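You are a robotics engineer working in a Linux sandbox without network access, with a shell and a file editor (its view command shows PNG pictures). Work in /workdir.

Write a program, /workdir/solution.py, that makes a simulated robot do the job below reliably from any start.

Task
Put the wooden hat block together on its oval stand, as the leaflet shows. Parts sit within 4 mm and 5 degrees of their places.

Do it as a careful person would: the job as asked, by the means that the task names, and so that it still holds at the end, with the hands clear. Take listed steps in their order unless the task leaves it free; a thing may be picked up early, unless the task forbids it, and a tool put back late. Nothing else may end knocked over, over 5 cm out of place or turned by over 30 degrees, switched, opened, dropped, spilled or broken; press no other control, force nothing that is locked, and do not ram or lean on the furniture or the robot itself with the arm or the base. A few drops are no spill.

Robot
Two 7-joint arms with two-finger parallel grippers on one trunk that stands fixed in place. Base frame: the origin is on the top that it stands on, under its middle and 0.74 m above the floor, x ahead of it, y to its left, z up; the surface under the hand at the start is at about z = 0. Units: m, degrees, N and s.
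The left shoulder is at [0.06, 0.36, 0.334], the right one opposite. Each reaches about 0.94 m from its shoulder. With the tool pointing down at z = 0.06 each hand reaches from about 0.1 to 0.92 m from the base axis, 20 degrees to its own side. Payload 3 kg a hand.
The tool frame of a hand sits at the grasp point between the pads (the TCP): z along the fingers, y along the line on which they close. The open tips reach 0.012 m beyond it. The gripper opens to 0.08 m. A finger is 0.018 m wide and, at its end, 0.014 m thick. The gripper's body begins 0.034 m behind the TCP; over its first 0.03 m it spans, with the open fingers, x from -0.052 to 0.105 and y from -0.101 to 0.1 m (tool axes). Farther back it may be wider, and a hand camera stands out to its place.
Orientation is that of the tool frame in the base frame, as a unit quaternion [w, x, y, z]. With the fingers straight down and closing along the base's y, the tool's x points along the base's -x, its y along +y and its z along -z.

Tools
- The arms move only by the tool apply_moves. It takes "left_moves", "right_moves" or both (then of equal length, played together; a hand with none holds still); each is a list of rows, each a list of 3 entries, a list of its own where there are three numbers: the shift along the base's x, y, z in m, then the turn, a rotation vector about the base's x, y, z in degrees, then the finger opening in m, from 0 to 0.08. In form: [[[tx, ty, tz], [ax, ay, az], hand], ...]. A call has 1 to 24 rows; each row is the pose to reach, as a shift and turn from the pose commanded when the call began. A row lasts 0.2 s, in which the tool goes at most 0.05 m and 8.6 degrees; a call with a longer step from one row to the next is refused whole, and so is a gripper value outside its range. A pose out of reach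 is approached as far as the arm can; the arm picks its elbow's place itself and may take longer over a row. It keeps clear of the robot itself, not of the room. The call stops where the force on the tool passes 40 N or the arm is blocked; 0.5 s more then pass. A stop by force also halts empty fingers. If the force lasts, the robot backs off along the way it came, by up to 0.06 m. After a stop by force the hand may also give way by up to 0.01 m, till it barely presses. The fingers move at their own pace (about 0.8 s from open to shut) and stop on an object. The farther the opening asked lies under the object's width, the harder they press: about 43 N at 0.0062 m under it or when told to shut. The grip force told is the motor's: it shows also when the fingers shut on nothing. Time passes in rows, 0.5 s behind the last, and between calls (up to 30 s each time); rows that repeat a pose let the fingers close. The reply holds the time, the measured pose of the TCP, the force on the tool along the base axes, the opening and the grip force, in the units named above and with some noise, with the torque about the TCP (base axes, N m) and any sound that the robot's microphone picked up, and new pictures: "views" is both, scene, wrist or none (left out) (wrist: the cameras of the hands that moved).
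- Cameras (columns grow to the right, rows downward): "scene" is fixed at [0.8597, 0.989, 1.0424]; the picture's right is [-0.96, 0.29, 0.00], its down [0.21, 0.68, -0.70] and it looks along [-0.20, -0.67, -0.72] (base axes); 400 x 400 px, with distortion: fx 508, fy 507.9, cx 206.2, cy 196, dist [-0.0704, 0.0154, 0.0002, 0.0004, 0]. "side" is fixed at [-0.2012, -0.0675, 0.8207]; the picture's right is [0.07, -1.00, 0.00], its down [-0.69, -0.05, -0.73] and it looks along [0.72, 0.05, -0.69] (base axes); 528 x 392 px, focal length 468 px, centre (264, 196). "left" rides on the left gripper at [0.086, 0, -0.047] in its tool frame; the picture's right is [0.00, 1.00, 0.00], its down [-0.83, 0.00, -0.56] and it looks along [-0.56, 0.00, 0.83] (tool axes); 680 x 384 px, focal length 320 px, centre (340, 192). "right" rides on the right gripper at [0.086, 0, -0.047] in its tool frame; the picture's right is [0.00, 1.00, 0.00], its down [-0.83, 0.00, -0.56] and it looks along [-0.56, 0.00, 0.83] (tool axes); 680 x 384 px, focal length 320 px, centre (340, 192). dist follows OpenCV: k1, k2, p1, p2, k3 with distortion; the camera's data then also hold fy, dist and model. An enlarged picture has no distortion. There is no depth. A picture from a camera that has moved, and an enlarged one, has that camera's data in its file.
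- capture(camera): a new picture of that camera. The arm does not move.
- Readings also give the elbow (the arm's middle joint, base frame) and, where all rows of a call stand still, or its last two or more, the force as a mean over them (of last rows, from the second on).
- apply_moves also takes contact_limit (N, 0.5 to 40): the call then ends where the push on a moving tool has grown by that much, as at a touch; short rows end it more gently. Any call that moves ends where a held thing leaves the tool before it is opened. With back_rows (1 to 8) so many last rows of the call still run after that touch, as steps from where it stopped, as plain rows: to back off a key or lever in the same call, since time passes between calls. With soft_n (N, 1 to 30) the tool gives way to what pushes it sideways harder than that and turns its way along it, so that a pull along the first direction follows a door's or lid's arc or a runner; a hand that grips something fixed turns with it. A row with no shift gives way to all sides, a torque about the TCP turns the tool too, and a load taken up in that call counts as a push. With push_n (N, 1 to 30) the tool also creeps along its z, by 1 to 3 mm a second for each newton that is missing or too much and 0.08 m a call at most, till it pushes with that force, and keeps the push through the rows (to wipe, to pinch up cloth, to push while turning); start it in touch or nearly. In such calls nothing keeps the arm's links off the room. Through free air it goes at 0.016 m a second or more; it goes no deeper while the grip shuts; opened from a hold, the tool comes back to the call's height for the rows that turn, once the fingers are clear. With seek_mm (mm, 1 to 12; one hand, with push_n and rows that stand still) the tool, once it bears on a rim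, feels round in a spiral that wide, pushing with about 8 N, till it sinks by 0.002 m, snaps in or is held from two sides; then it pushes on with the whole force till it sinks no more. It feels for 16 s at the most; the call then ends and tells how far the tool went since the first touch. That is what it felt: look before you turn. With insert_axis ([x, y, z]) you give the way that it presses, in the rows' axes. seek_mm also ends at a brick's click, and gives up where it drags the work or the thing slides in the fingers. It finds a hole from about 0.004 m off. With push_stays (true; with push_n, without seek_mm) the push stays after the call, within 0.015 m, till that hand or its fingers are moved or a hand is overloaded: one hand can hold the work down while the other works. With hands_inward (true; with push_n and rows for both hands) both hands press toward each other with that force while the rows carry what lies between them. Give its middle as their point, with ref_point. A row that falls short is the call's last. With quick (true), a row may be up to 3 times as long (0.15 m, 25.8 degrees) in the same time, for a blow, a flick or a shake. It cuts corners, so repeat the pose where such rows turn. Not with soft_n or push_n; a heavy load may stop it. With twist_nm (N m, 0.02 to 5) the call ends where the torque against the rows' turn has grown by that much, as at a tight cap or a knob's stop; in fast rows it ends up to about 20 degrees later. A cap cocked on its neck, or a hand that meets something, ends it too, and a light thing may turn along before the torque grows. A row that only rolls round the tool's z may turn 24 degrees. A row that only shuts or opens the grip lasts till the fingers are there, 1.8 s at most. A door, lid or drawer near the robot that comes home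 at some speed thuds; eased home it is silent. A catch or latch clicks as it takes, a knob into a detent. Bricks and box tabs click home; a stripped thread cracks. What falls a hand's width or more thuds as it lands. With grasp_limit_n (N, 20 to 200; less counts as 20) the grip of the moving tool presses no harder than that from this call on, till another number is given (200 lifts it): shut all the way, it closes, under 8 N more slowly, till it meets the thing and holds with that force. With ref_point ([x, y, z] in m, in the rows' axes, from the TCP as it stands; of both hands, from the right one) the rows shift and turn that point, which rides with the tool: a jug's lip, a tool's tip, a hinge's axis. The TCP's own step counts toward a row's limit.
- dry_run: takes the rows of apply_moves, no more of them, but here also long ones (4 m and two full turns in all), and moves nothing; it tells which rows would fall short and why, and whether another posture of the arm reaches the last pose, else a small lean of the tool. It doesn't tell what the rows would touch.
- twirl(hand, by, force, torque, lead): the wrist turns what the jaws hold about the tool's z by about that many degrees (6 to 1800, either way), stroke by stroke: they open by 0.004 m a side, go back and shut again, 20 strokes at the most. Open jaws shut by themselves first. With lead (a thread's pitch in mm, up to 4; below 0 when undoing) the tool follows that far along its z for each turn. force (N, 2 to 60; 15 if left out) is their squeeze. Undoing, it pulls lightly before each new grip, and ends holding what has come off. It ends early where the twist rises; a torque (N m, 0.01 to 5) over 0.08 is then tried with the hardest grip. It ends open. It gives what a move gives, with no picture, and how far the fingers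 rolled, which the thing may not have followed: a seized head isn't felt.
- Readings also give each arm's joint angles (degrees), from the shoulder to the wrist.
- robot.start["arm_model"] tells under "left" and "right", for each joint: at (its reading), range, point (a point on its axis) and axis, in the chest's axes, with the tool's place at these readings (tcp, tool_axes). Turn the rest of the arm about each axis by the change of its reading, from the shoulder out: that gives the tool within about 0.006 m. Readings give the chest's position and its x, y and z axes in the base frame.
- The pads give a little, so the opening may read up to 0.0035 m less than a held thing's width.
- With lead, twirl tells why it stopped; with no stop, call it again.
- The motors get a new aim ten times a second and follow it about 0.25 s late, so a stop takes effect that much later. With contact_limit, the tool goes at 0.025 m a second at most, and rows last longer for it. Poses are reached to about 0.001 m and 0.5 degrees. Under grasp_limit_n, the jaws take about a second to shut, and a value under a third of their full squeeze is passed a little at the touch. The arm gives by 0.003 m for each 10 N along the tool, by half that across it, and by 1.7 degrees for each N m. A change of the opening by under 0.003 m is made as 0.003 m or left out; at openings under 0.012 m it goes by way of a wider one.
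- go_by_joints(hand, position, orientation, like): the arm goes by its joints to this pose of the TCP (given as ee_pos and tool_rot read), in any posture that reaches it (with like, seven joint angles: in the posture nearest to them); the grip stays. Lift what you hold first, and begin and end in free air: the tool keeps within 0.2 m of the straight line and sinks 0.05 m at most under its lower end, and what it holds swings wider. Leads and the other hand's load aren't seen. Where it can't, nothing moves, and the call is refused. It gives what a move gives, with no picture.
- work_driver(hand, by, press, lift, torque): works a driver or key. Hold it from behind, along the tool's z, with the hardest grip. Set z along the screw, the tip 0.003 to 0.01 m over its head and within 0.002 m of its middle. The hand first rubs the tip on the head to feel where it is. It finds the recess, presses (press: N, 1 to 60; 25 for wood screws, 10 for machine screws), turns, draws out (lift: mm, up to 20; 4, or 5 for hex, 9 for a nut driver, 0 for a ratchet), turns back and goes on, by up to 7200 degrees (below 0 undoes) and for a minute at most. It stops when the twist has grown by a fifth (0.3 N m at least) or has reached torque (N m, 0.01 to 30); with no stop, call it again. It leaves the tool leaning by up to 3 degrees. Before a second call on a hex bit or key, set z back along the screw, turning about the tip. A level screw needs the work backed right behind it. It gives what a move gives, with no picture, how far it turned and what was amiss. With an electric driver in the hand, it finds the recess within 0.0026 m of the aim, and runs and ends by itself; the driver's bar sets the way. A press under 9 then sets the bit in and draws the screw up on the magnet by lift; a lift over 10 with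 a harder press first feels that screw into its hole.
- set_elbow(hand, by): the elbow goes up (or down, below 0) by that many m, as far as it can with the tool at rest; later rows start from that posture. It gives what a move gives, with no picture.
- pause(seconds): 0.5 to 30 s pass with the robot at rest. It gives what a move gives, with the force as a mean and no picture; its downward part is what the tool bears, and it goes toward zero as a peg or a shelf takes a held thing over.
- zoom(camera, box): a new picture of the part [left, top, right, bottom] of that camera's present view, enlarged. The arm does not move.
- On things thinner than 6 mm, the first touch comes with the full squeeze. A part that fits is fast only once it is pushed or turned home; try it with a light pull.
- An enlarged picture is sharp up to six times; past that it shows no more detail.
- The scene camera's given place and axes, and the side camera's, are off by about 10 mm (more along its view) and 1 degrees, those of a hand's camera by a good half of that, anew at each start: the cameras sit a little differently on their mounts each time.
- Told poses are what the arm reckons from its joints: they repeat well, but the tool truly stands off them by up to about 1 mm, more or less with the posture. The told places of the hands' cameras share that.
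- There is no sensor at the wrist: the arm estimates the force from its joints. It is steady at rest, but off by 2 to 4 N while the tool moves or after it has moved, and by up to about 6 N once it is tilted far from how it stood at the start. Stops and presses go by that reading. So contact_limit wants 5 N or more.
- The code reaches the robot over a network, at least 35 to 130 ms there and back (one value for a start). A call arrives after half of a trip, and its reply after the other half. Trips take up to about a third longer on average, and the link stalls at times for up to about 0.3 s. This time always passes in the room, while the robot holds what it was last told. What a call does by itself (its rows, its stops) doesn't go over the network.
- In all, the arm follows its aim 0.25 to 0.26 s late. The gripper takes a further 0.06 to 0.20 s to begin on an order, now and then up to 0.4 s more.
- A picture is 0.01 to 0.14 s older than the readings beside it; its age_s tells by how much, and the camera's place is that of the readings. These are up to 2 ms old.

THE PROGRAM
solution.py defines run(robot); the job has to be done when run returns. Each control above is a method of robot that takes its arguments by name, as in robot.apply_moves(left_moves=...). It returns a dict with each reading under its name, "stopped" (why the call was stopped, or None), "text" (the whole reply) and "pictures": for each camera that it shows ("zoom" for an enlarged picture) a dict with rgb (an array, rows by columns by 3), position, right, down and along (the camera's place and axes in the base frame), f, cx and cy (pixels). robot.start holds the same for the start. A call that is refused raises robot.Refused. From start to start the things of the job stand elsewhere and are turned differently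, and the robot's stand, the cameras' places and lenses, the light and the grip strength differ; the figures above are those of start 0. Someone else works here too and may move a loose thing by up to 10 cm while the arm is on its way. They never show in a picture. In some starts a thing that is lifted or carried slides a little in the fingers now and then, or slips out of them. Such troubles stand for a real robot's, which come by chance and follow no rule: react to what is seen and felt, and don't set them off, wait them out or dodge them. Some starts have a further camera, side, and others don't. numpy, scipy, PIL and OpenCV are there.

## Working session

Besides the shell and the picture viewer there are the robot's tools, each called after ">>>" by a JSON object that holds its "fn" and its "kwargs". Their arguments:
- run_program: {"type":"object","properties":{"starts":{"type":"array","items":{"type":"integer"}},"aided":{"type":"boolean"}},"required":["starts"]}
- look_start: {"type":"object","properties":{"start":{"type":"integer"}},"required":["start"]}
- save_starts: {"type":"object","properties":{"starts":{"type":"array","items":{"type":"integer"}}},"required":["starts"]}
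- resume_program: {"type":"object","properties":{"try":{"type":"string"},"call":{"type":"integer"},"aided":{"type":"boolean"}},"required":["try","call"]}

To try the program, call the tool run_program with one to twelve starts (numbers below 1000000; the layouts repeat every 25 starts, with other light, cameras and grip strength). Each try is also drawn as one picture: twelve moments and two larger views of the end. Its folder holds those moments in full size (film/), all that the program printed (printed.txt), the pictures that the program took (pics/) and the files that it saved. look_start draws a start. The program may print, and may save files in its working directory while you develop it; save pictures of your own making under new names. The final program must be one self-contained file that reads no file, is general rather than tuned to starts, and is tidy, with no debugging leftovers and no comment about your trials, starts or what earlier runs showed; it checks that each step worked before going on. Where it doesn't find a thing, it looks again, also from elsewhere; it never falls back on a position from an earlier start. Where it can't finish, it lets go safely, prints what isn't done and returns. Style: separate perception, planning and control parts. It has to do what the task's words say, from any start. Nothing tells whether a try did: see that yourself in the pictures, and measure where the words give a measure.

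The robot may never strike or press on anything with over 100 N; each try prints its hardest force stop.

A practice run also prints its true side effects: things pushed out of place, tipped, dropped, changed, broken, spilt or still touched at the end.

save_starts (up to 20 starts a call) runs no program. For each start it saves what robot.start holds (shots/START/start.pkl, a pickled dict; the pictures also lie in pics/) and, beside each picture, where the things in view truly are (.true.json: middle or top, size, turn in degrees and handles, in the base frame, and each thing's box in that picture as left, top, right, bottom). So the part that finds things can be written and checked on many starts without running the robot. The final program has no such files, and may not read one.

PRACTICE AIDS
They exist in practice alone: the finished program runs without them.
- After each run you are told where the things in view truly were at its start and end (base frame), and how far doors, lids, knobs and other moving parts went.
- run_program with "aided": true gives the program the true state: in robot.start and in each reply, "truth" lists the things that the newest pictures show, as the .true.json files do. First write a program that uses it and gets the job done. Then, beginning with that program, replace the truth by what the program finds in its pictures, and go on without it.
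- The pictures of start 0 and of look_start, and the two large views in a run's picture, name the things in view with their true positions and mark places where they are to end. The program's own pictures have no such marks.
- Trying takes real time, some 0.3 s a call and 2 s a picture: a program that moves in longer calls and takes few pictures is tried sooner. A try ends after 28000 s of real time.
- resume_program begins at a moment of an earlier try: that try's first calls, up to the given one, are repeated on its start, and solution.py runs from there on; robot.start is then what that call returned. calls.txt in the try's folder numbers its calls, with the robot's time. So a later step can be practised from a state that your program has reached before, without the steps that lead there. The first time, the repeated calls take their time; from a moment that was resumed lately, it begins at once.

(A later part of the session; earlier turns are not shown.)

```bash
cd /workdir; cat runs/065_start118/log.txt | cut -c1-220 | head -200
```

```text
#1 swing l [0.4, 0.52, 0.42]
#2 swing r [0.4, -0.52, 0.42]
#3 swing l [0.49, 0.45, 0.47]
#5 swing l [0.45, 0.15, 0.47]
#7 swing l [0.54, 0.15, 0.49]
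#9 swing l [0.54, 0.54, 0.46]
FUZZ refused go_by_joints
#11 swing l [0.4, 0.52, 0.42]
#12 swing r [0.49, -0.45, 0.47]
#14 swing r [0.45, -0.15, 0.47]
#16 swing r [0.54, -0.15, 0.49]
#18 swing r [0.54, -0.54, 0.46]
#20 swing r [0.4, -0.52, 0.42]
FUZZ no search
#21 swing l [0.39, 0.44, 0.51]
#23 swing l [0.64, 0.32, 0.47]
#25 swing l [0.56, 0.1, 0.51]
#27 swing l [0.5, 0.25, 0.52]
#29 swing l [0.4, 0.52, 0.42]
#30 swing r [0.39, -0.44, 0.51]
#32 swing r [0.64, -0.32, 0.47]
#34 swing r [0.56, -0.1, 0.51]
#36 swing r [0.5, -0.25, 0.52]
#38 swing r [0.4, -0.52, 0.42]
search 16v 38s missing []
PLAN 5.5s left br at [0.512, -0.13, 0.012] grasp [0.046, 0.0, 0.014] lean 0 seat True [0.514, 0.012, 0.027] q [50.0, 34.0, -0.0, 88.0, -0.0, 58.0, -131.0]
#39 swing l [0.51, -0.18, 0.21]
  track 1v 0.1s bo 98 99% 0.6 0.0|le 40 88% 0.1 0.0|st 158 95% 0.1 0.0|br 284 84% 0.4 0.1|br 243 77% 0.3 0.0|
#41 t106 l 5r d[-0.0, 0.7, -123.7] a[-0.1, 0.1, -0.3] o56 cl12.0 -> [512.1, -175.0, 86.6] F[-1.2, 1.4, 1.3] w56.1  
  track 1v 0.1s bo 55 99% 0.3 0.0|st 137 94% 0.2 0.0|br 286 78% 0.4 0.2|br 345 89% 0.3 0.1|
#43 t110 l 3r d[0.2, -0.6, -60.3] a[-0.1, 0.1, 0.2] o56 cl12.0 -> [512.6, -175.9, 25.8] F[-0.8, 0.1, 1.0] w56.1  
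#44 t112 l 3r d[0.0, 0.0, 0.0] a[0, 0, 0] o0 clNone -> [512.6, -175.8, 25.6] F[-1.1, 0.3, 1.0] w42.9  
#45 t113 l 2r d[0.0, 0.0, 12.0] a[0.0, 0.0, 0.0] o0 clNone -> [512.6, -175.4, 40.4] F[0.2, -0.2, 2.8] w39.8 STOP stopped in row 2 (left hand): the force on the tool passed its limit a 
PRINT Setback: the left hand met something: stopped in row 2 (left hand): the force on the tool passed its limit at 40 N (the readings are from after the stop); the commanded pose is now the measured one
#46 t114 l 1r d[0.0, 0.0, 20.0] a[0.0, 0.0, 0.0] o0 clNone -> [512.2, -175.6, 58.4] F[-0.8, 0.3, 0.2] w0.0  
PRINT Setback: the brim half slipped out of the fingers
WITHDRAWN
#47 swing l [0.4, 0.52, 0.42]
#48 swing r [0.49, -0.45, 0.47]
#50 swing r [0.45, -0.15, 0.47]
#52 swing r [0.54, -0.15, 0.49]
#54 swing r [0.54, -0.54, 0.46]
#56 swing r [0.4, -0.52, 0.42]
  track 4v 0.3s bo 412 97% 1.2 0.1|le 130 87% 0.5 0.3|st 569 83% 0.8 0.0|br 614 79% 0.2 0.2|lo 79 90% 0.5 0.2|lo 60 91% 0.7 0.1|sh 27 66% 0.4 0.2|sh 88 84% 0.9 0.0|
search 4v 1s missing []
PLAN 3.9s right br at [0.457, -0.297, 0.011] grasp [0.044, 0.017, 0.014] lean 0 seat True [0.514, 0.013, 0.027] q [3.0, -11.0, 0.0, 152.0, -0.0, 40.0, -9.0]
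#57 swing r [0.47, -0.34, 0.21]
  track 1v 0.1s bo 85 98% 0.1 0.1|st 95 91% 0.2 0.0|br 238 81% 0.6 0.1|br 252 86% 0.6 0.1|
#59 t146 r 5r d[-0.3, 0.3, -123.7] a[0.1, 0.1, 0.1] o56 cl12.0 -> [474.2, -341.2, 86.3] F[1.1, 0.2, 0.7] w56.1  
  track 1v 0.2s bo 39 97% 0.1 0.0|br 308 78% 0.5 0.0|br 101 66% 0.2 0.0|
#61 t149 r 4r d[-0.7, 0.3, -60.4] a[-0.1, 0.1, 0.2] o56 cl12.0 -> [473.5, -340.8, 25.8] F[0.4, -0.6, 1.2] w56.1  
#62 t151 r 3r d[0.0, 0.0, 0.0] a[0, 0, 0] o0 clNone -> [473.5, -340.8, 25.7] F[0.4, -1.2, 1.2] w42.7  
#63 t152 r 2r d[0.0, 0.0, 12.0] a[0.0, 0.0, 0.0] o0 clNone -> [473.4, -340.8, 37.7] F[0.4, -1.4, -3.3] w42.7  
  track 1v 0.1s *br 171 79% 1.3 0.5|br 20 0% 0.0 0.0|
#65 t156 r 15r d[45.0, 210.0, 36.9] a[0.0, -0.3, -1.6] o0 clNone -> [518.4, -130.8, 73.9] F[0.1, -1.2, -1.3] w42.7  
  track 1v 0.3s bo 20 100% 0.1 0.1|*br 172 90% 1.0 0.4|br 184 88% 0.8 0.1|
#67 t158 r 6r d[15.0, 90.0, 15.7] a[-0.3, -0.0, 0.2] o0 clNone -> [533.8, -40.5, 90.5] F[0.5, -1.1, -2.4] w42.7  
#68 swing l [0.46, 0.24, 0.27]
  track 2v 1.5s bo 862 99% 0.9 0.1|le 19 84% 0.7 0.2|st 410 93% 0.8 0.1|*br 362 78% 0.7 0.5|br 233 58% 0.6 0.0|sh 68 99% 1.2 0.1|
#71 t164 r 2r d[-4.1, 6.8, -10.9] a[0.2, 0.8, 0.5] o0 cl12.0 -> [529.0, -34.0, 79.2] F[0.1, -0.5, -2.1] w42.7  
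  track 2v 3.9s bo 837 100% 0.2 0.0|le 21 81% 0.1 0.0|st 364 93% 0.0 0.1|*br 366 80% 0.3 0.3|br 135 65% 0.3 0.0|sh 68 99% 0.1 0.0|
#74 t167 r 1r d[0.2, -0.3, 0.0] a[-0.1, -0.1, -0.0] o0 cl12.0 -> [529.1, -34.2, 79.2] F[0.2, -0.2, -1.8] w42.7  
#75 t168 r 1r d[0.1, -0.0, -13.5] a[-0.1, -0.1, -0.0] o0 cl24.0 -> [529.3, -34.3, 65.7] F[0.9, -0.3, -1.0] w42.7  
#76 t169 r 1r d[-0.1, 2.8, -1.0] a[0.5, 0.3, 0.1] o0 cl24.0 -> [529.7, -31.4, 64.9] F[1.0, -1.0, -1.0] w42.7  
#77 t170 r 1r d[-0.4, 0.2, -22.7] a[-0.2, -0.1, -0.0] o0 cl24.0 -> [529.1, -31.8, 41.7] F[1.1, 1.0, -0.8] w42.7  
#78 t171 r 1r d[0.2, 0.6, -4.5] a[-0.1, -0.1, -0.0] o0 cl9.0 -> [529.5, -30.9, 41.6] F[1.0, 0.5, 0.8] w42.7 STOP stopped in row 1 (right hand): the force on the tool changed by as muc 
#79 t173 r 3r d[0.0, 0.0, 0.0] a[0, 0, 0] o51 clNone -> [529.2, -31.2, 41.5] F[1.0, 0.5, 1.0] w50.6  
#80 t176 r 12r d[0.6, 0.1, 168.5] a[0.0, 0.0, 0.0] o51 clNone -> [529.6, -30.9, 209.9] F[1.1, 0.5, -1.3] w50.6  
  track 2v 0.4s bo 1064 100% 0.6 0.0|le 20 83% 0.1 0.0|st 364 93% 0.2 0.1|br 511 68% 0.5 0.3|br 347 79% 0.3 0.1|sh 152 84% 0.2 0.0|
SEATED br -0.1 0.0 -0.1|
PLAN 2.5s right br at [0.512, -0.142, 0.012] grasp [0.039, 0.033, 0.014] lean 0 seat True [0.515, 0.145, 0.027] q [20.0, 4.0, -0.0, 133.0, -0.0, 43.0, -181.0]
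#83 swing l [0.4, 0.52, 0.42]
#84 swing r [0.54, -0.18, 0.21]
  track 1v 0.2s bo 242 99% 0.6 0.0|le 33 45% 0.6 0.2|st 84 71% 0.2 0.0|br 177 70% 0.6 0.0|br 248 72% 0.6 0.1|
#86 t193 r 5r d[0.5, -0.3, -123.8] a[0.1, 0.2, 0.1] o56 cl12.0 -> [543.8, -181.5, 86.1] F[0.6, -0.7, 0.7] w55.7  
  track 1v 0.1s bo 75 98% 0.4 0.2|st 77 67% 0.1 0.0|br 16 9% 0.0 0.0|br 352 81% 0.3 0.2|
#88 t197 r 4r d[1.0, -0.3, -60.1] a[0.1, 0.1, 0.3] o56 cl12.0 -> [545.3, -182.1, 25.7] F[2.1, 0.2, 1.0] w55.7  
#89 t198 r 3r d[0.0, 0.0, 0.0] a[0, 0, 0] o0 clNone -> [545.4, -181.9, 25.8] F[2.2, 0.0, 1.0] w42.7  
#90 t199 r 2r d[0.0, 0.0, 12.0] a[0.0, 0.0, 0.0] o0 clNone -> [545.1, -182.2, 38.2] F[1.4, -0.7, -3.5] w42.5  
  track 1v 0.1s bo 17 100% 0.2 0.0|*br 206 95% 1.3 1.3|
#92 t204 r 15r d[-60.0, -90.0, 8.4] a[0.2, 0.1, -46.1] o0 clNone -> [485.6, -272.3, 46.4] F[-0.3, 0.0, -1.1] w42.5  
  track 1v 0.1s *br 207 88% 1.2 0.4|
#94 t208 r 15r d[-0.5, 15.1, -0.2] a[0.9, 0.2, -82.4] o0 clNone -> [484.2, -257.0, 45.8] F[-0.1, -0.8, -3.1] w42.5  
  track 1v 0.1s bo 58 79% 0.4 0.2|*br 206 81% 1.0 0.4|
#96 t212 r 15r d[0.9, 134.8, 0.6] a[0.4, 0.7, -50.3] o0 clNone -> [485.2, -122.2, 47.0] F[0.6, -1.3, -2.5] w42.5  
  track 1v 0.1s st 80 55% 0.2 0.0|br 65 60% 0.2 0.0|*br 206 97% 0.9 0.5|
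#98 t213 r 5r d[-0.1, 30.0, 44.4] a[-0.1, -0.1, 0.3] o0 clNone -> [485.9, -92.6, 78.2] F[0.5, -1.9, -1.1] w8.6 STOP stopped in row 5 (right hand): the held thing left the tool; the comma 
PRINT Setback: the brim half slipped out of the fingers
#99 t215 r 6r d[-1.3, -0.3, 131.8] a[0.0, 0.0, 0.0] o0 clNone -> [484.6, -93.8, 209.8] F[1.1, -0.5, -1.0] w0.0  
WITHDRAWN
#100 swing r [0.4, -0.52, 0.42]
#101 swing r [0.49, -0.45, 0.47]
#103 swing r [0.45, -0.15, 0.47]
#105 swing r [0.54, -0.15, 0.49]
#107 swing r [0.54, -0.54, 0.46]
#109 swing r [0.4, -0.52, 0.42]
  track 4v 0.5s bo 514 97% 1.7 0.4|le 111 81% 0.7 0.2|st 431 79% 0.7 0.2|br 540 67% 0.3 0.0|lo 79 91% 0.5 0.2|lo 62 90% 0.6 0.1|sh 25 62% 0.6 0.0|sh 90 86% 1.0 0.1|
search 4v 1s missing []
PLAN 2.6s left br at [0.521, -0.155, 0.011] grasp [0.039, 0.033, 0.014] lean 0 seat True [0.516, 0.145, 0.027] q [48.0, 23.0, -0.0, 105.0, -0.0, 51.0, 69.0]
#110 swing l [0.49, -0.12, 0.21]
  track 1v 0.1s bo 192 99% 0.6 0.0|st 245 88% 0.5 0.2|br 316 91% 0.4 0.1|br 248 90% 0.2 0.0|sh 22 73% 0.5 0.0|sh 82 87% 0.2 0.0|
#112 t247 l 5r d[0.2, 0.5, -124.5] a[-0.1, 0.1, 0.2] o56 cl12.0 -> [489.2, -114.8, 85.5] F[0.1, -0.3, 0.5] w56.3  
  track 1v 0.1s bo 25 68% 0.3 0.2|st 159 84% 0.2 0.0|br 149 81% 0.3 0.0|br 359 81% 0.4 0.1|
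#114 t251 l 4r d[-1.0, -0.5, -59.5] a[0.1, -0.2, -0.1] o56 cl12.0 -> [487.9, -115.3, 25.5] F[-0.5, 0.7, 0.1] w56.3  
#115 t252 l 3r d[0.0, 0.0, 0.0] a[0, 0, 0] o0 clNone -> [487.8, -115.2, 26.6] F[-2.9, 2.7, 4.1] w42.7  
#116 t254 l 2r d[0.0, 0.0, 12.0] a[0.0, 0.0, 0.0] o0 clNone -> [487.8, -115.0, 37.7] F[-0.6, 1.3, -0.9] w42.5  
  track 1v 0.1s st 80 78% 0.2 0.0|br 62 67% 0.1 0.0|*br 214 98% 0.8 0.4|
FUZZ lose le
FUZZ lose br
PRINT Setback: the leaflet is no longer where it was
#118 t255 l 1r d[0.0, 0.0, 20.0] a[0.0, 0.0, 0.0] o0 clNone -> [487.6, -115.0, 58.1] F[0.5, 0.9, -1.0] w42.5  
WITHDRAWN
#119 swing r [0.49, -0.45, 0.47]
#121 swing r [0.45, -0.15, 0.47]
#123 swing r [0.54, -0.15, 0.49]
#125 swing r [0.54, -0.54, 0.46]
#127 swing r [0.4, -0.52, 0.42]
  track 4v 1.4s bo 356 97% 1.1 0.2|st 198 76% 0.7 0.0|br 177 71% 1.4 0.3|*br 237 78% 1.5 0.3|lo 79 90% 0.5 0.0|lo 62 84% 0.8 0.0|sh 25 59% 0.4 0.0|sh 90 87% 0.6 0.0|
search 4v 1s missing ['le']
#128 swing r [0.39, -0.44, 0.51]
#130 swing r [0.64, -0.32, 0.47]
#132 swing r [0.56, -0.1, 0.51]
#134 swing r [0.5, -0.25, 0.52]
#136 swing r [0.4, -0.52, 0.42]
  track 8v 2.9s bo 762 98% 0.2 0.0|st 358 74% 0.2 0.0|br 351 71% 0.2 0.2|*br 520 80% 0.6 0.4|lo 115 90% 0.7 0.0|lo 66 85% 0.3 0.0|sh 37 62% 0.4 0.0|sh 153 84% 0.3 0.0|
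search 8v 1s missing []
#137 t299 l 15r d[-0.0, 275.4, 33.8] a[0.1, 0.0, -0.0] o0 clNone -> [487.8, 161.2, 91.6] F[-0.9, -0.4, -1.0] w42.5  
  track 1v 0.1s st 98 94% 0.8 0.1|br 83 72% 0.3 0.2|*br 214 74% 0.9 0.1|lo 52 99% 0.0 0.1|lo 53 94% 0.4 0.1|
#139 t300 l 2r d[-0.3, 23.4, -0.4] a[-0.2, 0.3, 0.5] o0 clNone -> [487.4, 184.1, 91.7] F[-1.2, 0.7, -0.4] w42.5  
#140 swing r [0.57, -0.09, 0.27]
  track 2v 1.6s bo 901 100% 0.3 0.0|le 63 90% 7.9 1.1|st 306 79% 0.9 0.1|br 428 73% 0.9 0.2|*br 427 79% 4.2 2.5|lo 86 96% 0.9 0.1|lo 68 99% 0.6 0.0|sh 58 88% 0.7 0.1|
#143 t306 l 2r d[-6.9, 1.0, -7.8] a[0.7, -2.4, 1.0] o0 cl12.0 -> [480.1, 185.0, 83.6] F[-0.1, 1.7, -0.1] w42.5  
  track 2v 1.6s bo 885 100% 0.1 0.0|le 63 92% 0.2 0.1|st 313 76% 0.3 0.1|br 425 72% 0.3 0.0|*br 423 81% 0.4 0.1|lo 109 96% 0.3 0.0|lo 70 96% 0.3 0.0|sh 59 91% 0.5 0.0|
#146 t309 l 1r d[0.3, 0.4, 0.2] a[0.2, 0.2, 0.3] o0 cl12.0 -> [481.2, 185.7, 84.2] F[0.3, 0.9, -0.6] w42.5  
#147 t310 l 1r d[-0.8, -0.3, -13.9] a[0.1, 0.0, -0.3] o0 cl24.0 -> [480.1, 185.2, 70.3] F[0.1, 0.2, -0.9] w42.5  
#148 t311 l 1r d[0.2, -2.5, -1.0] a[-0.1, -0.1, 0.3] o0 cl24.0 -> [480.5, 182.3, 68.9] F[-0.4, 1.1, -0.1] w42.5  
#149 t312 l 1r d[-0.2, 0.1, -22.1] a[-0.0, -0.2, -0.3] o0 cl24.0 -> [480.2, 182.6, 46.7] F[0.4, 0.3, -0.1] w42.5  
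#150 t313 l 1r d[0.1, -0.2, -4.9] a[-0.3, 0.3, 0.0] o0 cl9.0 -> [480.2, 182.6, 45.8] F[-0.5, 0.6, 1.6] w42.5 STOP stopped in row 1 (left hand): the force on the tool changed by as much 
#151 t315 l 3r d[0.0, 0.0, 0.0] a[0, 0, 0] o51 clNone -> [480.2, 182.6, 45.8] F[-0.4, 1.1, 1.7] w51.5  
#152 t318 l 12r d[-2.4, -0.9, 164.2] a[0.0, 0.0, 0.0] o51 clNone -> [477.4, 181.5, 210.8] F[0.2, -0.5, -0.3] w51.5  
  track 2v 0.5s bo 1031 100% 0.3 0.0|le 63 92% 0.4 0.0|st 215 79% 0.2 0.0|br 486 75% 0.3 0.0|br 437 79% 0.6 0.2|lo 169 94% 0.3 0.1|lo 166 92% 1.0 0.2|sh 183 85% 0.6 0.0|ke 49 89% 0.9 0.1|
SEATED br 0.1 -0.0 -0.1|br 0.3 0.4 -0.1|
PLAN 0.6s right lo at [0.382, 0.32, 0.012] grasp [0.0, 0.0, 0.075] lean 0 seat True [0.464, 0.079, 0.027] q [65.0, 45.0, 0.0, 70.0, 0.0, 66.0, -12.0]
#155 swing l [0.4, 0.52, 0.42]
#156 swing r [0.38, 0.32, 0.21]
  track 1v 0.2s bo 34 100% 0.5 0.0|st 23 100% 0.4 0.0|lo 120 94% 0.6 0.0|lo 137 96% 0.6 0.0|sh 81 79% 1.5 0.4|sh 54 87% 0.3 0.1|ke 61 94% 0.7 1.0|
#158 t328 r 3r d[-0.4, -0.2, -62.5] a[-0.0, -0.2, 0.1] o64 cl12.0 -> [383.1, 319.7, 147.7] F[0.5, -1.2, 0.7] w63.8  
  track 1v 0.1s st 18 95% 0.1 0.0|lo 167 97% 0.6 0.1|lo 93 96% 0.2 0.2|
#160 t332 r 3r d[-1.4, -0.5, -60.7] a[0.1, 0.0, -0.0] o64 cl12.0 -> [381.2, 319.1, 87.2] F[0.0, 0.5, -0.4] w63.8  
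#161 t333 r 3r d[0.0, 0.0, 0.0] a[0, 0, 0] o0 clNone -> [381.3, 319.0, 86.9] F[0.8, 0.7, 0.0] w49.5  
#162 t334 r 2r d[0.0, 0.0, 12.0] a[0.0, 0.0, 0.0] o0 clNone -> [381.0, 318.6, 98.4] F[1.4, 0.0, -4.6] w49.5  
  track 1v 0.5s *lo 152 77% 0.1 0.2|lo 23 86% 0.1 0.0|
#164 t338 r 12r d[0.0, -105.0, 52.7] a[-0.2, 0.0, 13.2] o0 clNone -> [381.1, 213.6, 151.6] F[1.3, 0.0, -3.8] w49.5  
  track 1v 0.1s le 101 73% 1.3 0.2|br 71 59% 0.2 0.0|*lo 147 93% 0.6 0.1|lo 27 90% 0.4 0.1|sh 32 36% 0.4 0.1|sh 64 73% 0.7 0.0|
#166 t341 r 8r d[89.9, -135.0, -0.5] a[-0.1, -0.0, 0.1] o0 clNone -> [471.1, 78.8, 151.2] F[1.2, 0.5, -2.7] w49.5  
#167 swing l [0.67, 0.18, 0.28]
  track 2v 0.6s bo 217 100% 1.4 0.1|le 157 82% 0.6 0.2|st 186 95% 0.1 0.1|br 366 86% 0.4 0.1|br 263 93% 0.3 0.1|*lo 249 91% 0.3 0.1|lo 35 94% 0.4 0.1|sh 50 98% 0.9 0.1|
#170 t346 r 2r d[1.9, 0.2, -9.2] a[0.1, 0.0, -0.2] o0 cl12.0 -> [473.1, 79.1, 141.6] F[0.2, -1.1, -1.5] w49.5  
  track 2v 0.6s bo 218 99% 0.5 0.0|le 156 81% 0.3 0.1|st 185 93% 0.1 0.0|br 354 87% 0.2 0.0|br 265 92% 0.1 0.0|*lo 246 90% 0.4 0.2|lo 34 92% 0.2 0.0|sh 50 97% 0.1 0.1|
#173 t348 r 1r d[-0.5, -0.0, 0.0] a[-0.1, -0.1, -0.1] o0 cl12.0 -> [472.0, 79.5, 141.8] F[1.3, -0.7, -2.4] w49.5  
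#174 t350 r 2r d[0.6, -0.4, -37.7] a[0.0, 0.0, 0.5] o0 cl9.0 -> [472.5, 78.6, 104.2] F[0.7, -1.3, -1.7] w49.5  
#175 t351 r 1r d[-9.9, 0.7, -0.6] a[0.1, -0.2, -0.1] o0 cl9.0 -> [462.8, 79.3, 103.7] F[2.0, -0.2, -3.0] w49.5  
#176 t352 r 1r d[-0.2, -0.0, -5.1] a[-0.3, 0.2, -0.1] o0 cl9.0 -> [463.4, 79.7, 103.1] F[1.1, -0.2, -2.1] w49.5 STOP stopped in row 1 (right hand): the force on the tool changed by as muc 
#177 t354 r 3r d[0.0, 0.0, 0.0] a[0, 0, 0] o59 clNone -> [463.4, 79.8, 103.0] F[1.1, -0.2, 0.1] w59.4  
#178 t356 r 9r d[-0.1, 0.1, 107.0] a[0.0, 0.0, 0.0] o59 clNone -> [462.6, 79.5, 210.1] F[0.9, -0.4, -1.3] w59.4  
  track 2v 1.7s bo 1341 99% 0.6 0.1|le 250 72% 0.7 0.2|st 193 93% 0.1 0.0|br 307 79% 0.1 0.0|br 372 86% 0.1 0.1|lo 277 85% 0.9 0.5|lo 85 94% 0.3 0.2|sh 82 88% 0.1 0.0|
SEATED br 0.3 -0.1 -0.0|br 0.1 0.7 -0.0|lo 0.5 0.1 0.4|
PLAN 0.9s left lo at [0.503, 0.354, 0.012] grasp [0.0, 0.0, 0.075] lean 0 seat True [0.565, 0.078, 0.027] q [1.0, -7.0, -0.0, 147.0, 0.0, 40.0, 88.0]
#181 swing r [0.4, -0.52, 0.42]
#182 swing l [0.5, 0.35, 0.21]
  track 1v 0.1s bo 33 99% 0.6 0.0|lo 120 99% 0.2 0.0|sh 153 90% 0.5 0.3|sh 69 96% 0.3 0.0|ke 62 94% 0.8 0.6|
#184 t370 l 3r d[0.2, -0.3, -62.7] a[0.2, -0.1, 0.2] o64 cl12.0 -> [503.1, 353.4, 147.1] F[-0.4, 1.4, 0.2] w63.6  
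  track 1v 0.1s bo 32 96% 0.3 0.0|lo 163 98% 0.2 0.0|sh 195 85% 0.2 0.1|sh 84 92% 0.2 0.0|ke 45 93% 0.5 0.1|
#186 t374 l 3r d[-0.0, -0.2, -59.9] a[-0.1, 0.3, -0.3] o64 cl12.0 -> [503.4, 353.2, 87.7] F[-0.5, -0.1, 0.8] w63.6  
#187 t375 l 3r d[0.0, 0.0, 0.0] a[0, 0, 0] o0 clNone -> [503.0, 353.2, 87.6] F[-0.9, -0.3, 1.1] w49.5  
#188 t376 l 2r d[0.0, 0.0, 12.0] a[0.0, 0.0, 0.0] o0 clNone -> [502.8, 353.2, 99.5] F[0.3, -0.1, -2.0] w49.5  
  track 1v 0.1s *lo 156 92% 0.7 0.2|sh 81 78% 0.2 0.0|sh 52 90% 0.3 0.0|
#190 t381 l 15r d[-30.0, -30.0, 7.4] a[-0.3, 0.2, -70.2] o0 clNone -> [472.9, 323.3, 107.3] F[-0.1, -0.1, -2.1] w49.5  
  track 1v 0.2s bo 83 100% 0.5 0.1|st 127 67% 0.2 0.0|br 123 83% 0.2 0.0|*lo 154 97% 1.1 0.3|
#192 t385 l 15r d[-0.1, -0.1, -0.6] a[-0.3, 0.3, -90.3] o0 clNone -> [472.8, 322.9, 106.1] F[-0.4, 0.4, -2.6] w49.5  
  track 1v 0.2s bo 29 48% 0.2 0.2|le 17 49% 0.6 0.3|*lo 156 97% 1.4 0.1|sh 118 97% 0.5 0.2|sh 59 88% 0.2 0.1|
#194 t387 l 6r d[15.0, -14.7, 45.6] a[-0.3, -0.0, -17.7] o0 clNone -> [487.6, 308.2, 152.4] F[-0.9, 0.7, -2.2] w49.5  
  track 1v 0.3s le 92 53% 0.3 0.6|st 30 85% 0.2 0.0|*lo 154 97% 0.8 0.2|sh 167 94% 0.1 0.1|sh 161 88% 0.3 0.0|
#196 t389 l 6r d[45.2, -45.0, 59.3] a[-0.1, 0.0, 0.0] o0 clNone -> [533.1, 262.9, 211.3] F[0.4, 0.8, -2.5] w49.5  
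  track 1v 0.1s bo 51 93% 0.1 0.1|le 114 56% 1.3 0.4|st 31 85% 0.1 0.0|br 30 83% 0.2 0.1|*lo 156 95% 0.3 0.1|sh 60 99% 0.2 0.1|sh 128 97% 0.3 0.1|
#198 t392 l 13r d[29.7, -179.7, -59.6] a[0.2, -0.0, 0.0] o0 clNone -> [563.0, 83.8, 151.0] F[-0.1, 1.4, -2.3] w49.5  
#199 swing r [0.39, -0.06, 0.28]
  track 2v 0.3s bo 338 100% 0.4 0.1|st 189 76% 1.0 0.1|br 283 71% 0.7 0.3|br 217 86% 0.6 0.0|lo 224 87% 0.2 0.2|*lo 225 89% 0.6 0.3|sh 35 90% 0.2 0.1|ke 22 83% 0.9 0.0|
#202 t397 l 2r d[-8.3, -6.4, -8.9] a[0.4, 0.2, -0.2] o0 cl12.0 -> [554.4, 77.2, 142.4] F[-0.5, 0.5, -1.5] w49.5  
  track 2v 0.3s bo 339 99% 0.3 0.0|st 183 77% 0.2 0.1|br 290 77% 0.2 0.0|br 216 89% 0.3 0.0|lo 205 91% 0.2 0.0|*lo 213 91% 0.3 0.2|sh 26 88% 0.0 0.1|ke 21 88% 0.6 0.0|
#205 t399 l 1r d[-0.1, 0.2, -0.3] a[0.1, -0.1, -0.1] o0 cl12.0 -> [554.4, 77.2, 142.8] F[-0.2, 0.1, -1.4] w49.5  
#206 t401 l 2r d[-0.1, 0.3, -38.2] a[-0.1, 0.3, 0.4] o0 cl9.0 -> [554.8, 77.8, 104.3] F[-0.4, 0.6, -1.2] w49.5  
#207 t402 l 1r d[9.5, -0.5, -0.2] a[0.1, -0.1, -0.1] o0 cl9.0 -> [564.0, 77.6, 103.7] F[-0.9, 0.6, -1.4] w49.5  
#208 t403 l 1r d[0.3, -0.3, -4.6] a[0.1, -0.1, -0.1] o0 cl9.0 -> [564.3, 77.2, 103.3] F[-0.5, 0.3, -2.6] w49.5 STOP stopped in row 1 (left hand): the force on the tool changed by as much 
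#209 t404 l 3r d[0.0, 0.0, 0.0] a[0, 0, 0] o59 clNone -> [564.3, 77.2, 103.2] F[-0.4, 0.4, -0.3] w59.4  
#210 t407 l 9r d[0.4, -0.6, 106.8] a[0.0, 0.0, 0.0] o59 clNone -> [564.1, 76.8, 210.3] F[-1.3, 0.8, -1.0] w59.4  
  track 2v 0.5s bo 974 98% 0.8 0.0|le 34 40% 0.5 0.4|st 183 72% 0.2 0.1|br 310 76% 0.3 0.1|br 183 90% 0.7 0.1|lo 276 82% 0.2 0.2|lo 224 92% 0.7 0.3|sh 64 85% 0.3 0.0|sh 56 81% 0.3 0.1|ke 22 94% 0.5 0.1|
SEATED br 0.2 0.0 -0.5|br 0.5 -0.5 -0.0|lo 1.2 -0.5 0.3|lo 0.3 0.5 -0.1|
PLAN 1.0s left sh at [0.608, 0.352, 0.012] grasp [0.0, 0.0, 0.075] lean 0 seat True [0.515, 0.142, 0.027] q [1.0, 9.0, -0.0, 126.0, -0.0, 44.0, -3.0]
#213 swing r [0.4, -0.52, 0.42]
```

```bash
cd /workdir; cat src/f_job.py src/e_control.py
```

```text
# ======================================================================================
# Control: the job
# ======================================================================================

class Stuck(Exception):
    """There is no way to go on."""


class Job:
    """Fetches and seats one part after the other, and looks after every step."""

    MAX_ROUNDS = 90
    TRIES_PER_GOAL = 3
    TOUCH = 9.0
    BUMP = 12.0
    SHOVE = 15.0
    # The squeeze on a piece as it is tipped up: light while it would shove the board.
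    SQUEEZES = np.interp(Lying.TIPPINGS, (15, 45), (8, 11))
    GIVE = 0.0002
    # The brim's holes have to slide over the pegs' tips, and the key between the crown pieces.
    PRESS = {BRIM: 24.0, LONG: TOUCH, SHORT: TOUCH, KEY: 16.0}
    ON_PEGS = PEG_TOP - STAND_TOP - 0.005
    SHORT_OF_UPRIGHT = 0.004
    # After a slide in the fingers of this much the path is planned anew; after that much the part is gripped anew.
    SMALL_SLIDE, BIG_SLIDE = 0.006, 0.012
    DEEPEST_SAG = 0.03
    # Where else a part is tried, in its own frame, when it lands on something instead of going in.
    FEELERS = [(0, 0), (0, 0), (0, 0.0007), (0, -0.0007), (0.001, 0.0014), (-0.001, -0.0014), (0.0015, 0), (-0.0015, 0)]

    def __init__(self, robot):
        self.body, self.scene = Body(robot), Scene()
        self.assembly, self.router = Assembly(self.scene), Router(self.body, self.scene)
        self.planner = Planner(self.router, self.assembly)
        self.hold = self.goal = None

    def work(self):
        for _ in range(self.MAX_ROUNDS):
            try:
                if self.scene.missing() or self.assembly.is_upset():
                    self.survey()
                if not self.hold and not self.assembly.loose():
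                    self.inspect()
                    if not self.assembly.loose():
                        return
                    continue
                self.take_step()
            except Setback as setback:
                print(f"Setback: {setback}")
                self.withdraw()
        raise Stuck("too many setbacks")

    def take_step(self):
        if self.hold and self.hold.is_astray:
            self.set_aside()
        elif self.hold:
            self.deliver()
        elif transfer := self.planner.next_transfer():
            self.fetch(transfer)
        elif push := self.next_push(Righter, filter(Righter.is_lying, self.scene.parts)):
            self.push(*push)
        elif transfer := self.planner.next_clearing():
            self.fetch(transfer)
        elif push := self.next_push(Nudger, filter(Nudger.can_push, self.assembly.due())):
            self.push(*push)
        else:
            raise Stuck(f"there is no way to take hold of the {self.assembly.due()[0].shape.name}")

    # Moving

    def travel(self, hand, q):
        """Takes an empty hand to a posture; tells whether there was a route."""
        if np.abs(q - self.body.joints(hand)).max() < 5:
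            return True
        route = self.router.route(hand, q)
        return route is not None and all(self.body.swing(hand, posture) for posture in route)

    def send_home(self, hand):
        """Takes an empty hand out of the way; where the other arm hems it in, that one goes first if it can."""
        homes = self.router.homes
        if not self.travel(hand, homes[hand]) and not self.hold and self.travel(other(hand), homes[other(hand)]):
            self.travel(hand, homes[hand])

    def move(self, hand, poses, **options):
        """Moves a hand, and the belief about what it holds; tells why it stopped early, if it did."""
        stopped = self.body.move(hand, poses, **options)
        if self.hold and self.hold.hand == hand:
            part = self.hold.part
            part.pose = self.body.tool(hand) @ inverse(self.hold.grasp)
            if self.body.width(hand) < self.hold.planned.width - 0.012:
                self.hold = None
                self.scene.lose(part)
                raise Setback(f"the {part.shape.name} slipped out of the fingers")
        return stopped

    def move_freely(self, hand, poses, **options):
        if stopped := self.move(hand, poses, **options):
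            raise Setback(f"the {hand} hand met something: {stopped}")

    def withdraw(self):
        """Takes each hand that is down among the things straight up; a held part only a little."""
        for hand in HANDS:
            tool, holds = self.body.tool(hand), self.hold and self.hold.hand == hand
            try:
                if tool[2, 3] < Planner.HOVER_HEIGHT:
                    self.move(hand, [shifted(tool, 0.02 * Z)] if holds else self.planner.approach(tool)[::-1])
            except Setback as setback:
                print(f"Setback: {setback}")

    # Looking

    def view(self, hand, of=None):
        picture = self.body.picture(hand, of)
        return View(picture, self.scene.mounts[hand], self.body.clouds("left") + self.body.clouds("right"))

    def track(self, views, only_held=False):
        """Updates the scene from the views, along with how the held part sits in the fingers."""
        found, hold = self.scene.found(), self.hold
        if hold:
            T = self.body.tool(hold.hand) @ inverse(hold.grasp)
            self.scene.assume(hold.part, T, Scene.in_hand(T, hold.grasp))
        self.scene.track(views, hold, only_held)
        if hold:
            hold.grasp = inverse(hold.part.pose) @ self.body.tool(hold.hand)
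        return [thing for thing in found if thing.pose is None]

    def look(self, views, only_held=False):
        if gone := self.track(views, only_held):
            raise Setback(f"the {gone[0].shape.name} is no longer where it was")
        if self.hold and self.hold.is_astray:
            raise Setback(f"the {self.hold.part.shape.name} can't be made out in the fingers")

    def tour(self, hand, again):
        postures, reached = self.body.chains[hand].postures(survey_poses(hand, again))
        views = [self.view(hand) for q in postures[reached] if self.travel(hand, q)]
        self.send_home(hand)
        return views

    def survey(self):
        """Searches for the missing things from high up: where last seen, then everywhere, then from other places."""
        hands = [other(self.hold.hand)] if self.hold else HANDS
        for hand in hands:
            self.send_home(hand)
        near = [hand for hand in hands if self.scene.was_on_side(mirrored(hand, Y))]
        rounds = [(near, False), ([hand for hand in hands if hand not in near], False), (hands, True)]
        views, upset = [], self.assembly.is_upset()
        for group, again in (each for each in rounds if each[0]):
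            views += [view for hand in group for view in self.tour(hand, again)]
            upset = upset and not self.scene.search_block(views, self.assembly.confirmed)
            if self.scene.found():
                self.track(views)
            self.scene.search(views, self.assembly.vacancies())
            if not self.scene.missing():
                break
        self.assembly.confirm()
        due = self.assembly.due()
        if self.scene.stand.pose is None or not self.hold and due and all(part.pose is None for part in due):
            raise Stuck("can't find the " + ", ".join(thing.shape.name for thing in self.scene.missing()))

    def inspect(self):
        """Looks the finished block over from both sides."""
        views = []
        for hand in HANDS:
            self.send_home(hand)
        for hand in HANDS:
            points = self.block_points()
            if self.watch(hand, points):
                views.append(self.view(hand, points))
            self.send_home(hand)
        self.look(views)

    def block_points(self):
        return apply(self.scene.stand.pose, np.vstack([oval(0.135, 0.12, 0.02, 16), oval(0.08, 0.06, 0.13, 12)]))

    def watch(self, hand, points):
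        return any(self.travel(hand, q) for q in self.router.watching(hand, points)[:6])

    # Fetching

    def fetch(self, transfer):
        hand, part, grasp = transfer.hand, transfer.part, transfer.grasp
        self.send_home(other(hand))
        self.planner.grudges[hand, grasp] += 0.5
        if not self.travel(hand, transfer.posture):
            raise Setback(f"the {hand} arm has no route to the {part.shape.name}")
        self.body.openings[hand] = grasp.entering
        planned = part.pose
        pick = self.checked_pick(transfer, planned)
        self.move_freely(hand, [self.planner.approach(pick)[1]], contact_limit=self.BUMP)
        pick = self.checked_pick(transfer, planned)
        self.move_freely(hand, [self.planner.approach(pick)[1], pick], contact_limit=self.BUMP)
        self.body.set_opening(hand, 0.0)
        if not -0.007 < self.body.width(hand) - grasp.width < 0.004:
            self.body.set_opening(hand, grasp.entering)
            self.scene.lose(part)
            raise Setback(f"the fingers didn't close well on the {part.shape.name}")
        self.planner.grudges[hand, grasp] -= 0.5
        self.planner.grudges[part] += 1
        self.assembly.confirmed.pop(part, None)
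        self.hold, self.goal = Hold(hand, part, grasp.pose, grasp), transfer.goal
        self.move_freely(hand, [shifted(self.body.tool(hand), 0.012 * Z)], step=0.006)
        self.look([self.view(hand)])

    def checked_pick(self, transfer, planned):
        """The tool's pose for the grasp after a fresh look, provided that things still lie as when it was planned."""
        hand, part, grasp = transfer.hand, transfer.part, transfer.grasp
        self.check_unmoved(hand, part, planned)
        pick = part.pose @ grasp.pose
        if not self.planner.has_room(self.router.room(hand, (part,)), [*self.planner.approach(pick), pick], grasp):
            raise Setback(f"things round the {part.shape.name} have moved")
        return pick

    def check_unmoved(self, hand, part, planned):
        self.look([self.view(hand)])
        distance, angle = gap_between(planned, part.pose)
        if distance > 0.01 or angle > 8:
            raise Setback(f"the {part.shape.name} has moved")

    # Pushing what the jaws can't take

    def next_push(self, pusher, parts):
        for part in parts if self.scene.board.pose is not None else []:
            if stroke := pusher(self.planner, part).next_stroke():
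                return part, stroke
        return None

    def push(self, part, stroke):
        """Makes the stroke; where that leaves the part has then to be seen."""
        hand, (run_up, *tools) = stroke.hand, stroke.tools
        self.send_home(other(hand))
        if not self.travel(hand, stroke.posture):
            raise Setback(f"the {hand} arm has no route to the {part.shape.name}")
        self.check_unmoved(hand, part, part.pose)
        self.body.set_opening(hand, 0.0)
        self.move_freely(hand, [self.planner.approach(run_up)[1], run_up], contact_limit=self.BUMP)
        self.move(hand, tools, step=0.005, contact_limit=self.TOUCH if len(stroke.arc) else self.SHOVE)
        self.scene.assume(part, stroke.result, Scene.ANYHOW)
        if len(stroke.arc):
            self.tip_up(hand, part, stroke.arc, unit((tools[-1] - tools[-2])[:3, 3]))
        else:
            self.move(hand, [self.body.tool(hand) @ inverse(tools[0]) @ run_up])
        self.move_freely(hand, self.planner.approach(self.body.tool(hand))[::-1], step=0.015)
        self.body.set_opening(hand, FULL_OPENING)
        self.scene.lose(part)

    def tip_up(self, hand, part, arc, ahead):
        """Takes the crown up and over from where the piece was felt to bear on the edge.

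        The last bit goes by sight: let go beyond upright, the piece would rock back over the edge.
        """
        along = np.cross(Z, ahead)
        axes = [np.array([along, turn(along, angle)[:3, :3] @ ahead]) for angle in Lying.TIPPINGS]
        steps = [0, 0, *range(len(arc))]
        for i, j in zip(steps, steps[1:]):
            offset = axes[i] @ (self.body.tool(hand) - arc[i])[:3, 3]
            offset += self.GIVE * (axes[i] @ self.body.force(hand) + (0, self.SQUEEZES[j]))
            if np.abs(offset).max() > 0.018 or self.move(hand, [shifted(arc[j], offset @ axes[j])], step=0.006):
                return
        points = apply(part.pose, box_corners(LONG.low - 0.02, LONG.high + 0.02))
        watched = self.watch(other(hand), points)
        for _ in range(3):
            self.track([self.view(hand)] + ([self.view(other(hand), points)] if watched else []))
            if part.pose is None or part.flat:
                break
            beyond = ahead @ part.pose[:3, 2] * CROWN_TOP + self.SHORT_OF_UPRIGHT
            if not 0.002 < abs(beyond) < 0.03:
                break
            self.move(hand, [shifted(self.body.tool(hand), -beyond * ahead)], step=0.003)
        self.move(hand, [shifted(self.body.tool(hand), 0.01 * Z)], step=0.002)

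    # Delivering

    def deliver(self):
        """Takes the held part to its goal; if that fails or it has slid, to a free spot; at worst, sets it down."""
        hand, part = self.hold.hand, self.hold.part
        self.send_home(other(hand))
        if self.hold.tries:
            self.look([self.view(hand)], only_held=True)
        self.hold.tries += 1
        goals = []
        if self.hold.slide_since(self.hold.planned.pose) > self.BIG_SLIDE:
            self.planner.grudges[hand, self.hold.planned] += 0.3
        elif self.goal and self.hold.tries <= self.TRIES_PER_GOAL:
            goals = [self.goal] + (self.planner.seats(part) if self.goal.on_stand else [])
        goal, path = self.planner.delivery(self.hold, goals + self.planner.spots(part, enough_space=0.07))
        if goal is None or self.hold.tries > 2 * self.TRIES_PER_GOAL:
            self.planner.grudges[hand, self.hold.planned] += 2
            self.put_down()
            raise Setback(f"the {part.shape.name} can't be taken anywhere as it is held")
        self.goal = goal
        self.carry(path)
        box = box_corners(part.shape.low, part.shape.high)
        points = np.vstack([apply(part.pose, box), apply(self.assembly.way(goal)[-1], box)])
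        points = np.vstack([points, self.block_points()]) if goal.on_stand else points
        watched = self.watch(other(hand), points)

        def look():
            self.look([self.view(hand)] + ([self.view(other(hand), points)] if watched else []))

        self.lower(goal, look)
        self.release(part.pose if goal.on_stand else goal.pose)
        look()
        self.assembly.confirm()
        if goal.on_stand and not self.assembly.seat_of(part):
            raise Setback(f"the {part.shape.name} isn't in its seat")

    def carry(self, path):
        """Follows the path, and looks between its legs whether the part still sits in the fingers as it did."""
        hold, grasp = self.hold, self.hold.grasp
        *legs, last = in_legs([self.body.tool(hold.hand), *path])
        for leg in legs:
            self.move_freely(hold.hand, leg)
            self.look([self.view(hold.hand)], only_held=True)
            if hold.slide_since(grasp) > self.SMALL_SLIDE:
                raise Setback(f"the {hold.part.shape.name} slid in the fingers")
        self.move_freely(hold.hand, last)

    def bring(self, tool, touch):
        """Takes the holding hand to a pose, or till it touches something; tells how far above that it then is."""
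        hand = self.hold.hand
        self.move(hand, [tool], contact_limit=touch)
        return self.body.tool(hand)[2, 3] - tool[2, 3]

    def align(self, goal, look):
        """Brings the held part over its goal, till a look shows that it is there."""
        hold = self.hold
        for attempt in range(5):
            look()
            hover = self.assembly.way(goal)[0] @ hold.grasp
            distance, angle = gap_between(hold.part.pose, hover @ inverse(hold.grasp))
            if attempt and distance < 0.002 and angle < 1 or not goal.on_stand and distance < 0.005 and angle < 3:
                return
            level = shifted(hover, max(self.body.tool(hold.hand)[2, 3] - hover[2, 3], 0) * Z)
            self.move_freely(hold.hand, [level, hover], contact_limit=self.BUMP)
        self.goal = None
        raise Setback(f"the {hold.part.shape.name} won't stay over its place")

    def lower(self, goal, look):
        """Sets the held part down in its goal; where it lands on something, lifts it and tries again."""
        hand, shape = self.hold.hand, goal.shape
        slack, press = (0.003, self.PRESS[shape]) if goal.on_stand else (0.006, self.TOUCH)
        for feeler in self.FEELERS:
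            self.align(goal, look)
            shift = self.assembly.way(goal)[-1][:3, :2] @ feeler
            hover, *steps, end = shifted(self.assembly.way(goal) @ self.hold.grasp, shift)
            self.bring(hover, self.BUMP)
            went_in = all(self.bring(T, press) < slack for T in steps)
            if went_in and self.bring(shifted(end, -slack * Z), self.TOUCH) < 2.2 * slack:
                return
            if goal.on_stand and shape is BRIM and self.body.tool(hand)[2, 3] - end[2, 3] < self.ON_PEGS:
                return self.ease_down(end[2, 3])
            tool = self.body.tool(hand)
            self.move(hand, [shifted(tool, (hover[2, 3] - tool[2, 3]) * Z)], step=0.01)
        self.goal = None
        self.assembly.confirmed.clear()
        raise Setback(f"the {shape.name} won't go in")

    def ease_down(self, height):
        """Frees a brim half that binds on its pegs by gripping it anew; pulling it would lift the stand."""
        hand = self.hold.hand
        for _ in range(3):
            self.body.set_opening(hand, self.hold.planned.leaving)
            self.body.set_opening(hand, 0.0)
            tool = self.body.tool(hand)
            if self.bring(shifted(tool, (height - tool[2, 3]) * Z), self.PRESS[BRIM]) < 0.002:
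                return

    def set_aside(self):
        """Gives up a part that is astray in the fingers: on the spot, or if things lie under it, beside them."""
        hold, tool = self.hold, self.body.tool(self.hold.hand)
        self.planner.grudges[hold.hand, hold.planned] += 0.3
        load = Load(hold, self.router.room(hold.hand, (hold.part,)))
        if load.clearance([tool, load.at_height(tool, BOARD_TOP + 0.005)]) < 0:
            self.send_home(other(hold.hand))
            _, path = self.planner.delivery(hold, self.planner.spots(hold.part, enough_space=0.07))
            self.move(hold.hand, [shifted(T, self.DEEPEST_SAG * Z) for T in path or []])
        self.put_down()

    def put_down(self):
        """Lowers the held part till it rests on whatever is under it, and lets go. A touch in free air is doubted."""
        hand, part = self.hold.hand, self.hold.part
        load = Load(self.hold, self.router.room(hand, (part,)))
        for _ in range(3):
            self.bring(load.at_height(self.body.tool(hand), -0.01), self.TOUCH)
            if self.hold.is_astray or load.clearance([self.body.tool(hand)]) < 0.01:
                break
        self.release(part.pose)
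        self.scene.lose(part)

    def release(self, T):
        """Lets go of the part, which is then expected at T, and backs away."""
        hold, self.hold = self.hold, None
        self.scene.assume(hold.part, T, Scene.RELEASED)
        self.body.set_opening(hold.hand, hold.planned.leaving)
        self.move_freely(hold.hand, self.planner.approach(self.body.tool(hold.hand))[::-1], step=0.015)

    def finish(self):
        """Leaves both hands empty and clear of the things."""
        try:
            if self.hold:
                self.put_down()
            for hand in HANDS:
                self.send_home(hand)
        except Setback as setback:
            print(f"Setback: {setback}")
            self.withdraw()


def run(robot):
    job = Job(robot)
    try:
        job.work()
        outcome = "The hat block is put together."
    except Stuck as reason:
        outcome = f"Not done: {reason}. Not in place: " + ", ".join(part.shape.name for part in job.assembly.loose())
    finally:
        job.finish()
    print(outcome)


# ======================================================================================
# Control: the robot's readings and moves
# ======================================================================================

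class Setback(Exception):
    """A step didn't work; the job goes on from a fresh look."""


class Refusal(Setback):
    """The robot didn't take on a call, and nothing has moved."""


class Body:
    """The robot, with poses in place of its rows and readings."""

    ROWS_PER_CALL = 20

    def __init__(self, robot):
        self.robot, self.state = robot, robot.start
        chest = pose(self.state["chest position"], np.array(self.state["chest axes"]).T)
        self.chains = {hand: Chain(self.state["arm_model"][hand], chest) for hand in HANDS}
        self.openings = dict.fromkeys(HANDS, FULL_OPENING)

    def call(self, control, **arguments):
        try:
            reply = getattr(self.robot, control)(**arguments)
        except self.robot.Refused as refusal:
            raise Refusal(f"{control} was refused: {refusal}")
        self.state = {**self.state, **reply}
        return reply

    def tool(self, hand):
        w, x, y, z = self.state[hand + "_tool_rot"]
        return pose(self.state[hand + "_ee_pos"], Rotation.from_quat([x, y, z, w]).as_matrix())

    def joints(self, hand):
        return np.array(self.state[hand + "_joint angles"])

    def width(self, hand):
        return self.state[hand + "_width"]

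    def force(self, hand):
        return np.array(self.state[hand + "_wrist_force"])

    def clouds(self, hand):
        return self.chains[hand].clouds(self.joints(hand), self.width(hand))

    def move(self, hand, poses, step=0.03, **options):
        """Takes the tool through the poses in straight lines; tells why it stopped early, if it did."""
        path = [self.tool(hand)] + in_steps([self.tool(hand), *poses], step, 250 * step)
        for first in range(0, len(path) - 1, self.ROWS_PER_CALL):
            twists = [twist_between(path[first], T) for T in path[first + 1:first + 1 + self.ROWS_PER_CALL]]
            rows = [[t[:3].tolist(), np.degrees(t[3:]).tolist(), self.openings[hand]] for t in twists]
            stopped = self.call("apply_moves", **{hand + "_moves": rows}, **options)["stopped"]
            if stopped:
                return stopped
        return None

    def set_opening(self, hand, opening):
        self.openings[hand] = opening
        self.call("apply_moves", **{hand + "_moves": [[[0, 0, 0], [0, 0, 0], opening]] * 3})

    def picture(self, hand, of=None):
        """A new picture of the hand's camera; enlarged to show the given points, if there are any."""
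        if of is None:
            return self.call("capture", camera=hand)["pictures"][hand]
        lens = self.robot.start["pictures"][hand]
        size, local = np.array(lens["rgb"].shape[1::-1]), apply(inverse(self.tool(hand) @ CAMERA_ON_TOOL), of)
        pixels = local[:, :2] / local[:, 2:] * lens["f"] + [lens["cx"], lens["cy"]]
        box = np.clip([pixels.min(0) - 8, pixels.max(0) + 8], 0, size)
        return self.call("zoom", camera=hand, box=np.int32(box).ravel().tolist())["pictures"]["zoom"]

    def swing(self, hand, q):
        """Takes the arm to a posture by its joints; tells whether the robot took that on."""
        T = self.chains[hand].forward(q)[2][0]
        x, y, z, w = Rotation.from_matrix(T[:3, :3]).as_quat()
        try:
            stopped = self.call("go_by_joints", hand=hand, position=T[:3, 3].tolist(), orientation=[w, x, y, z],
                                like=q.tolist())["stopped"]
        except Refusal:
            return False
        if stopped or gap_between(self.tool(hand), T)[0] > 0.02:
            raise Setback(f"the {hand} arm didn't arrive: {stopped}")
        return True
```

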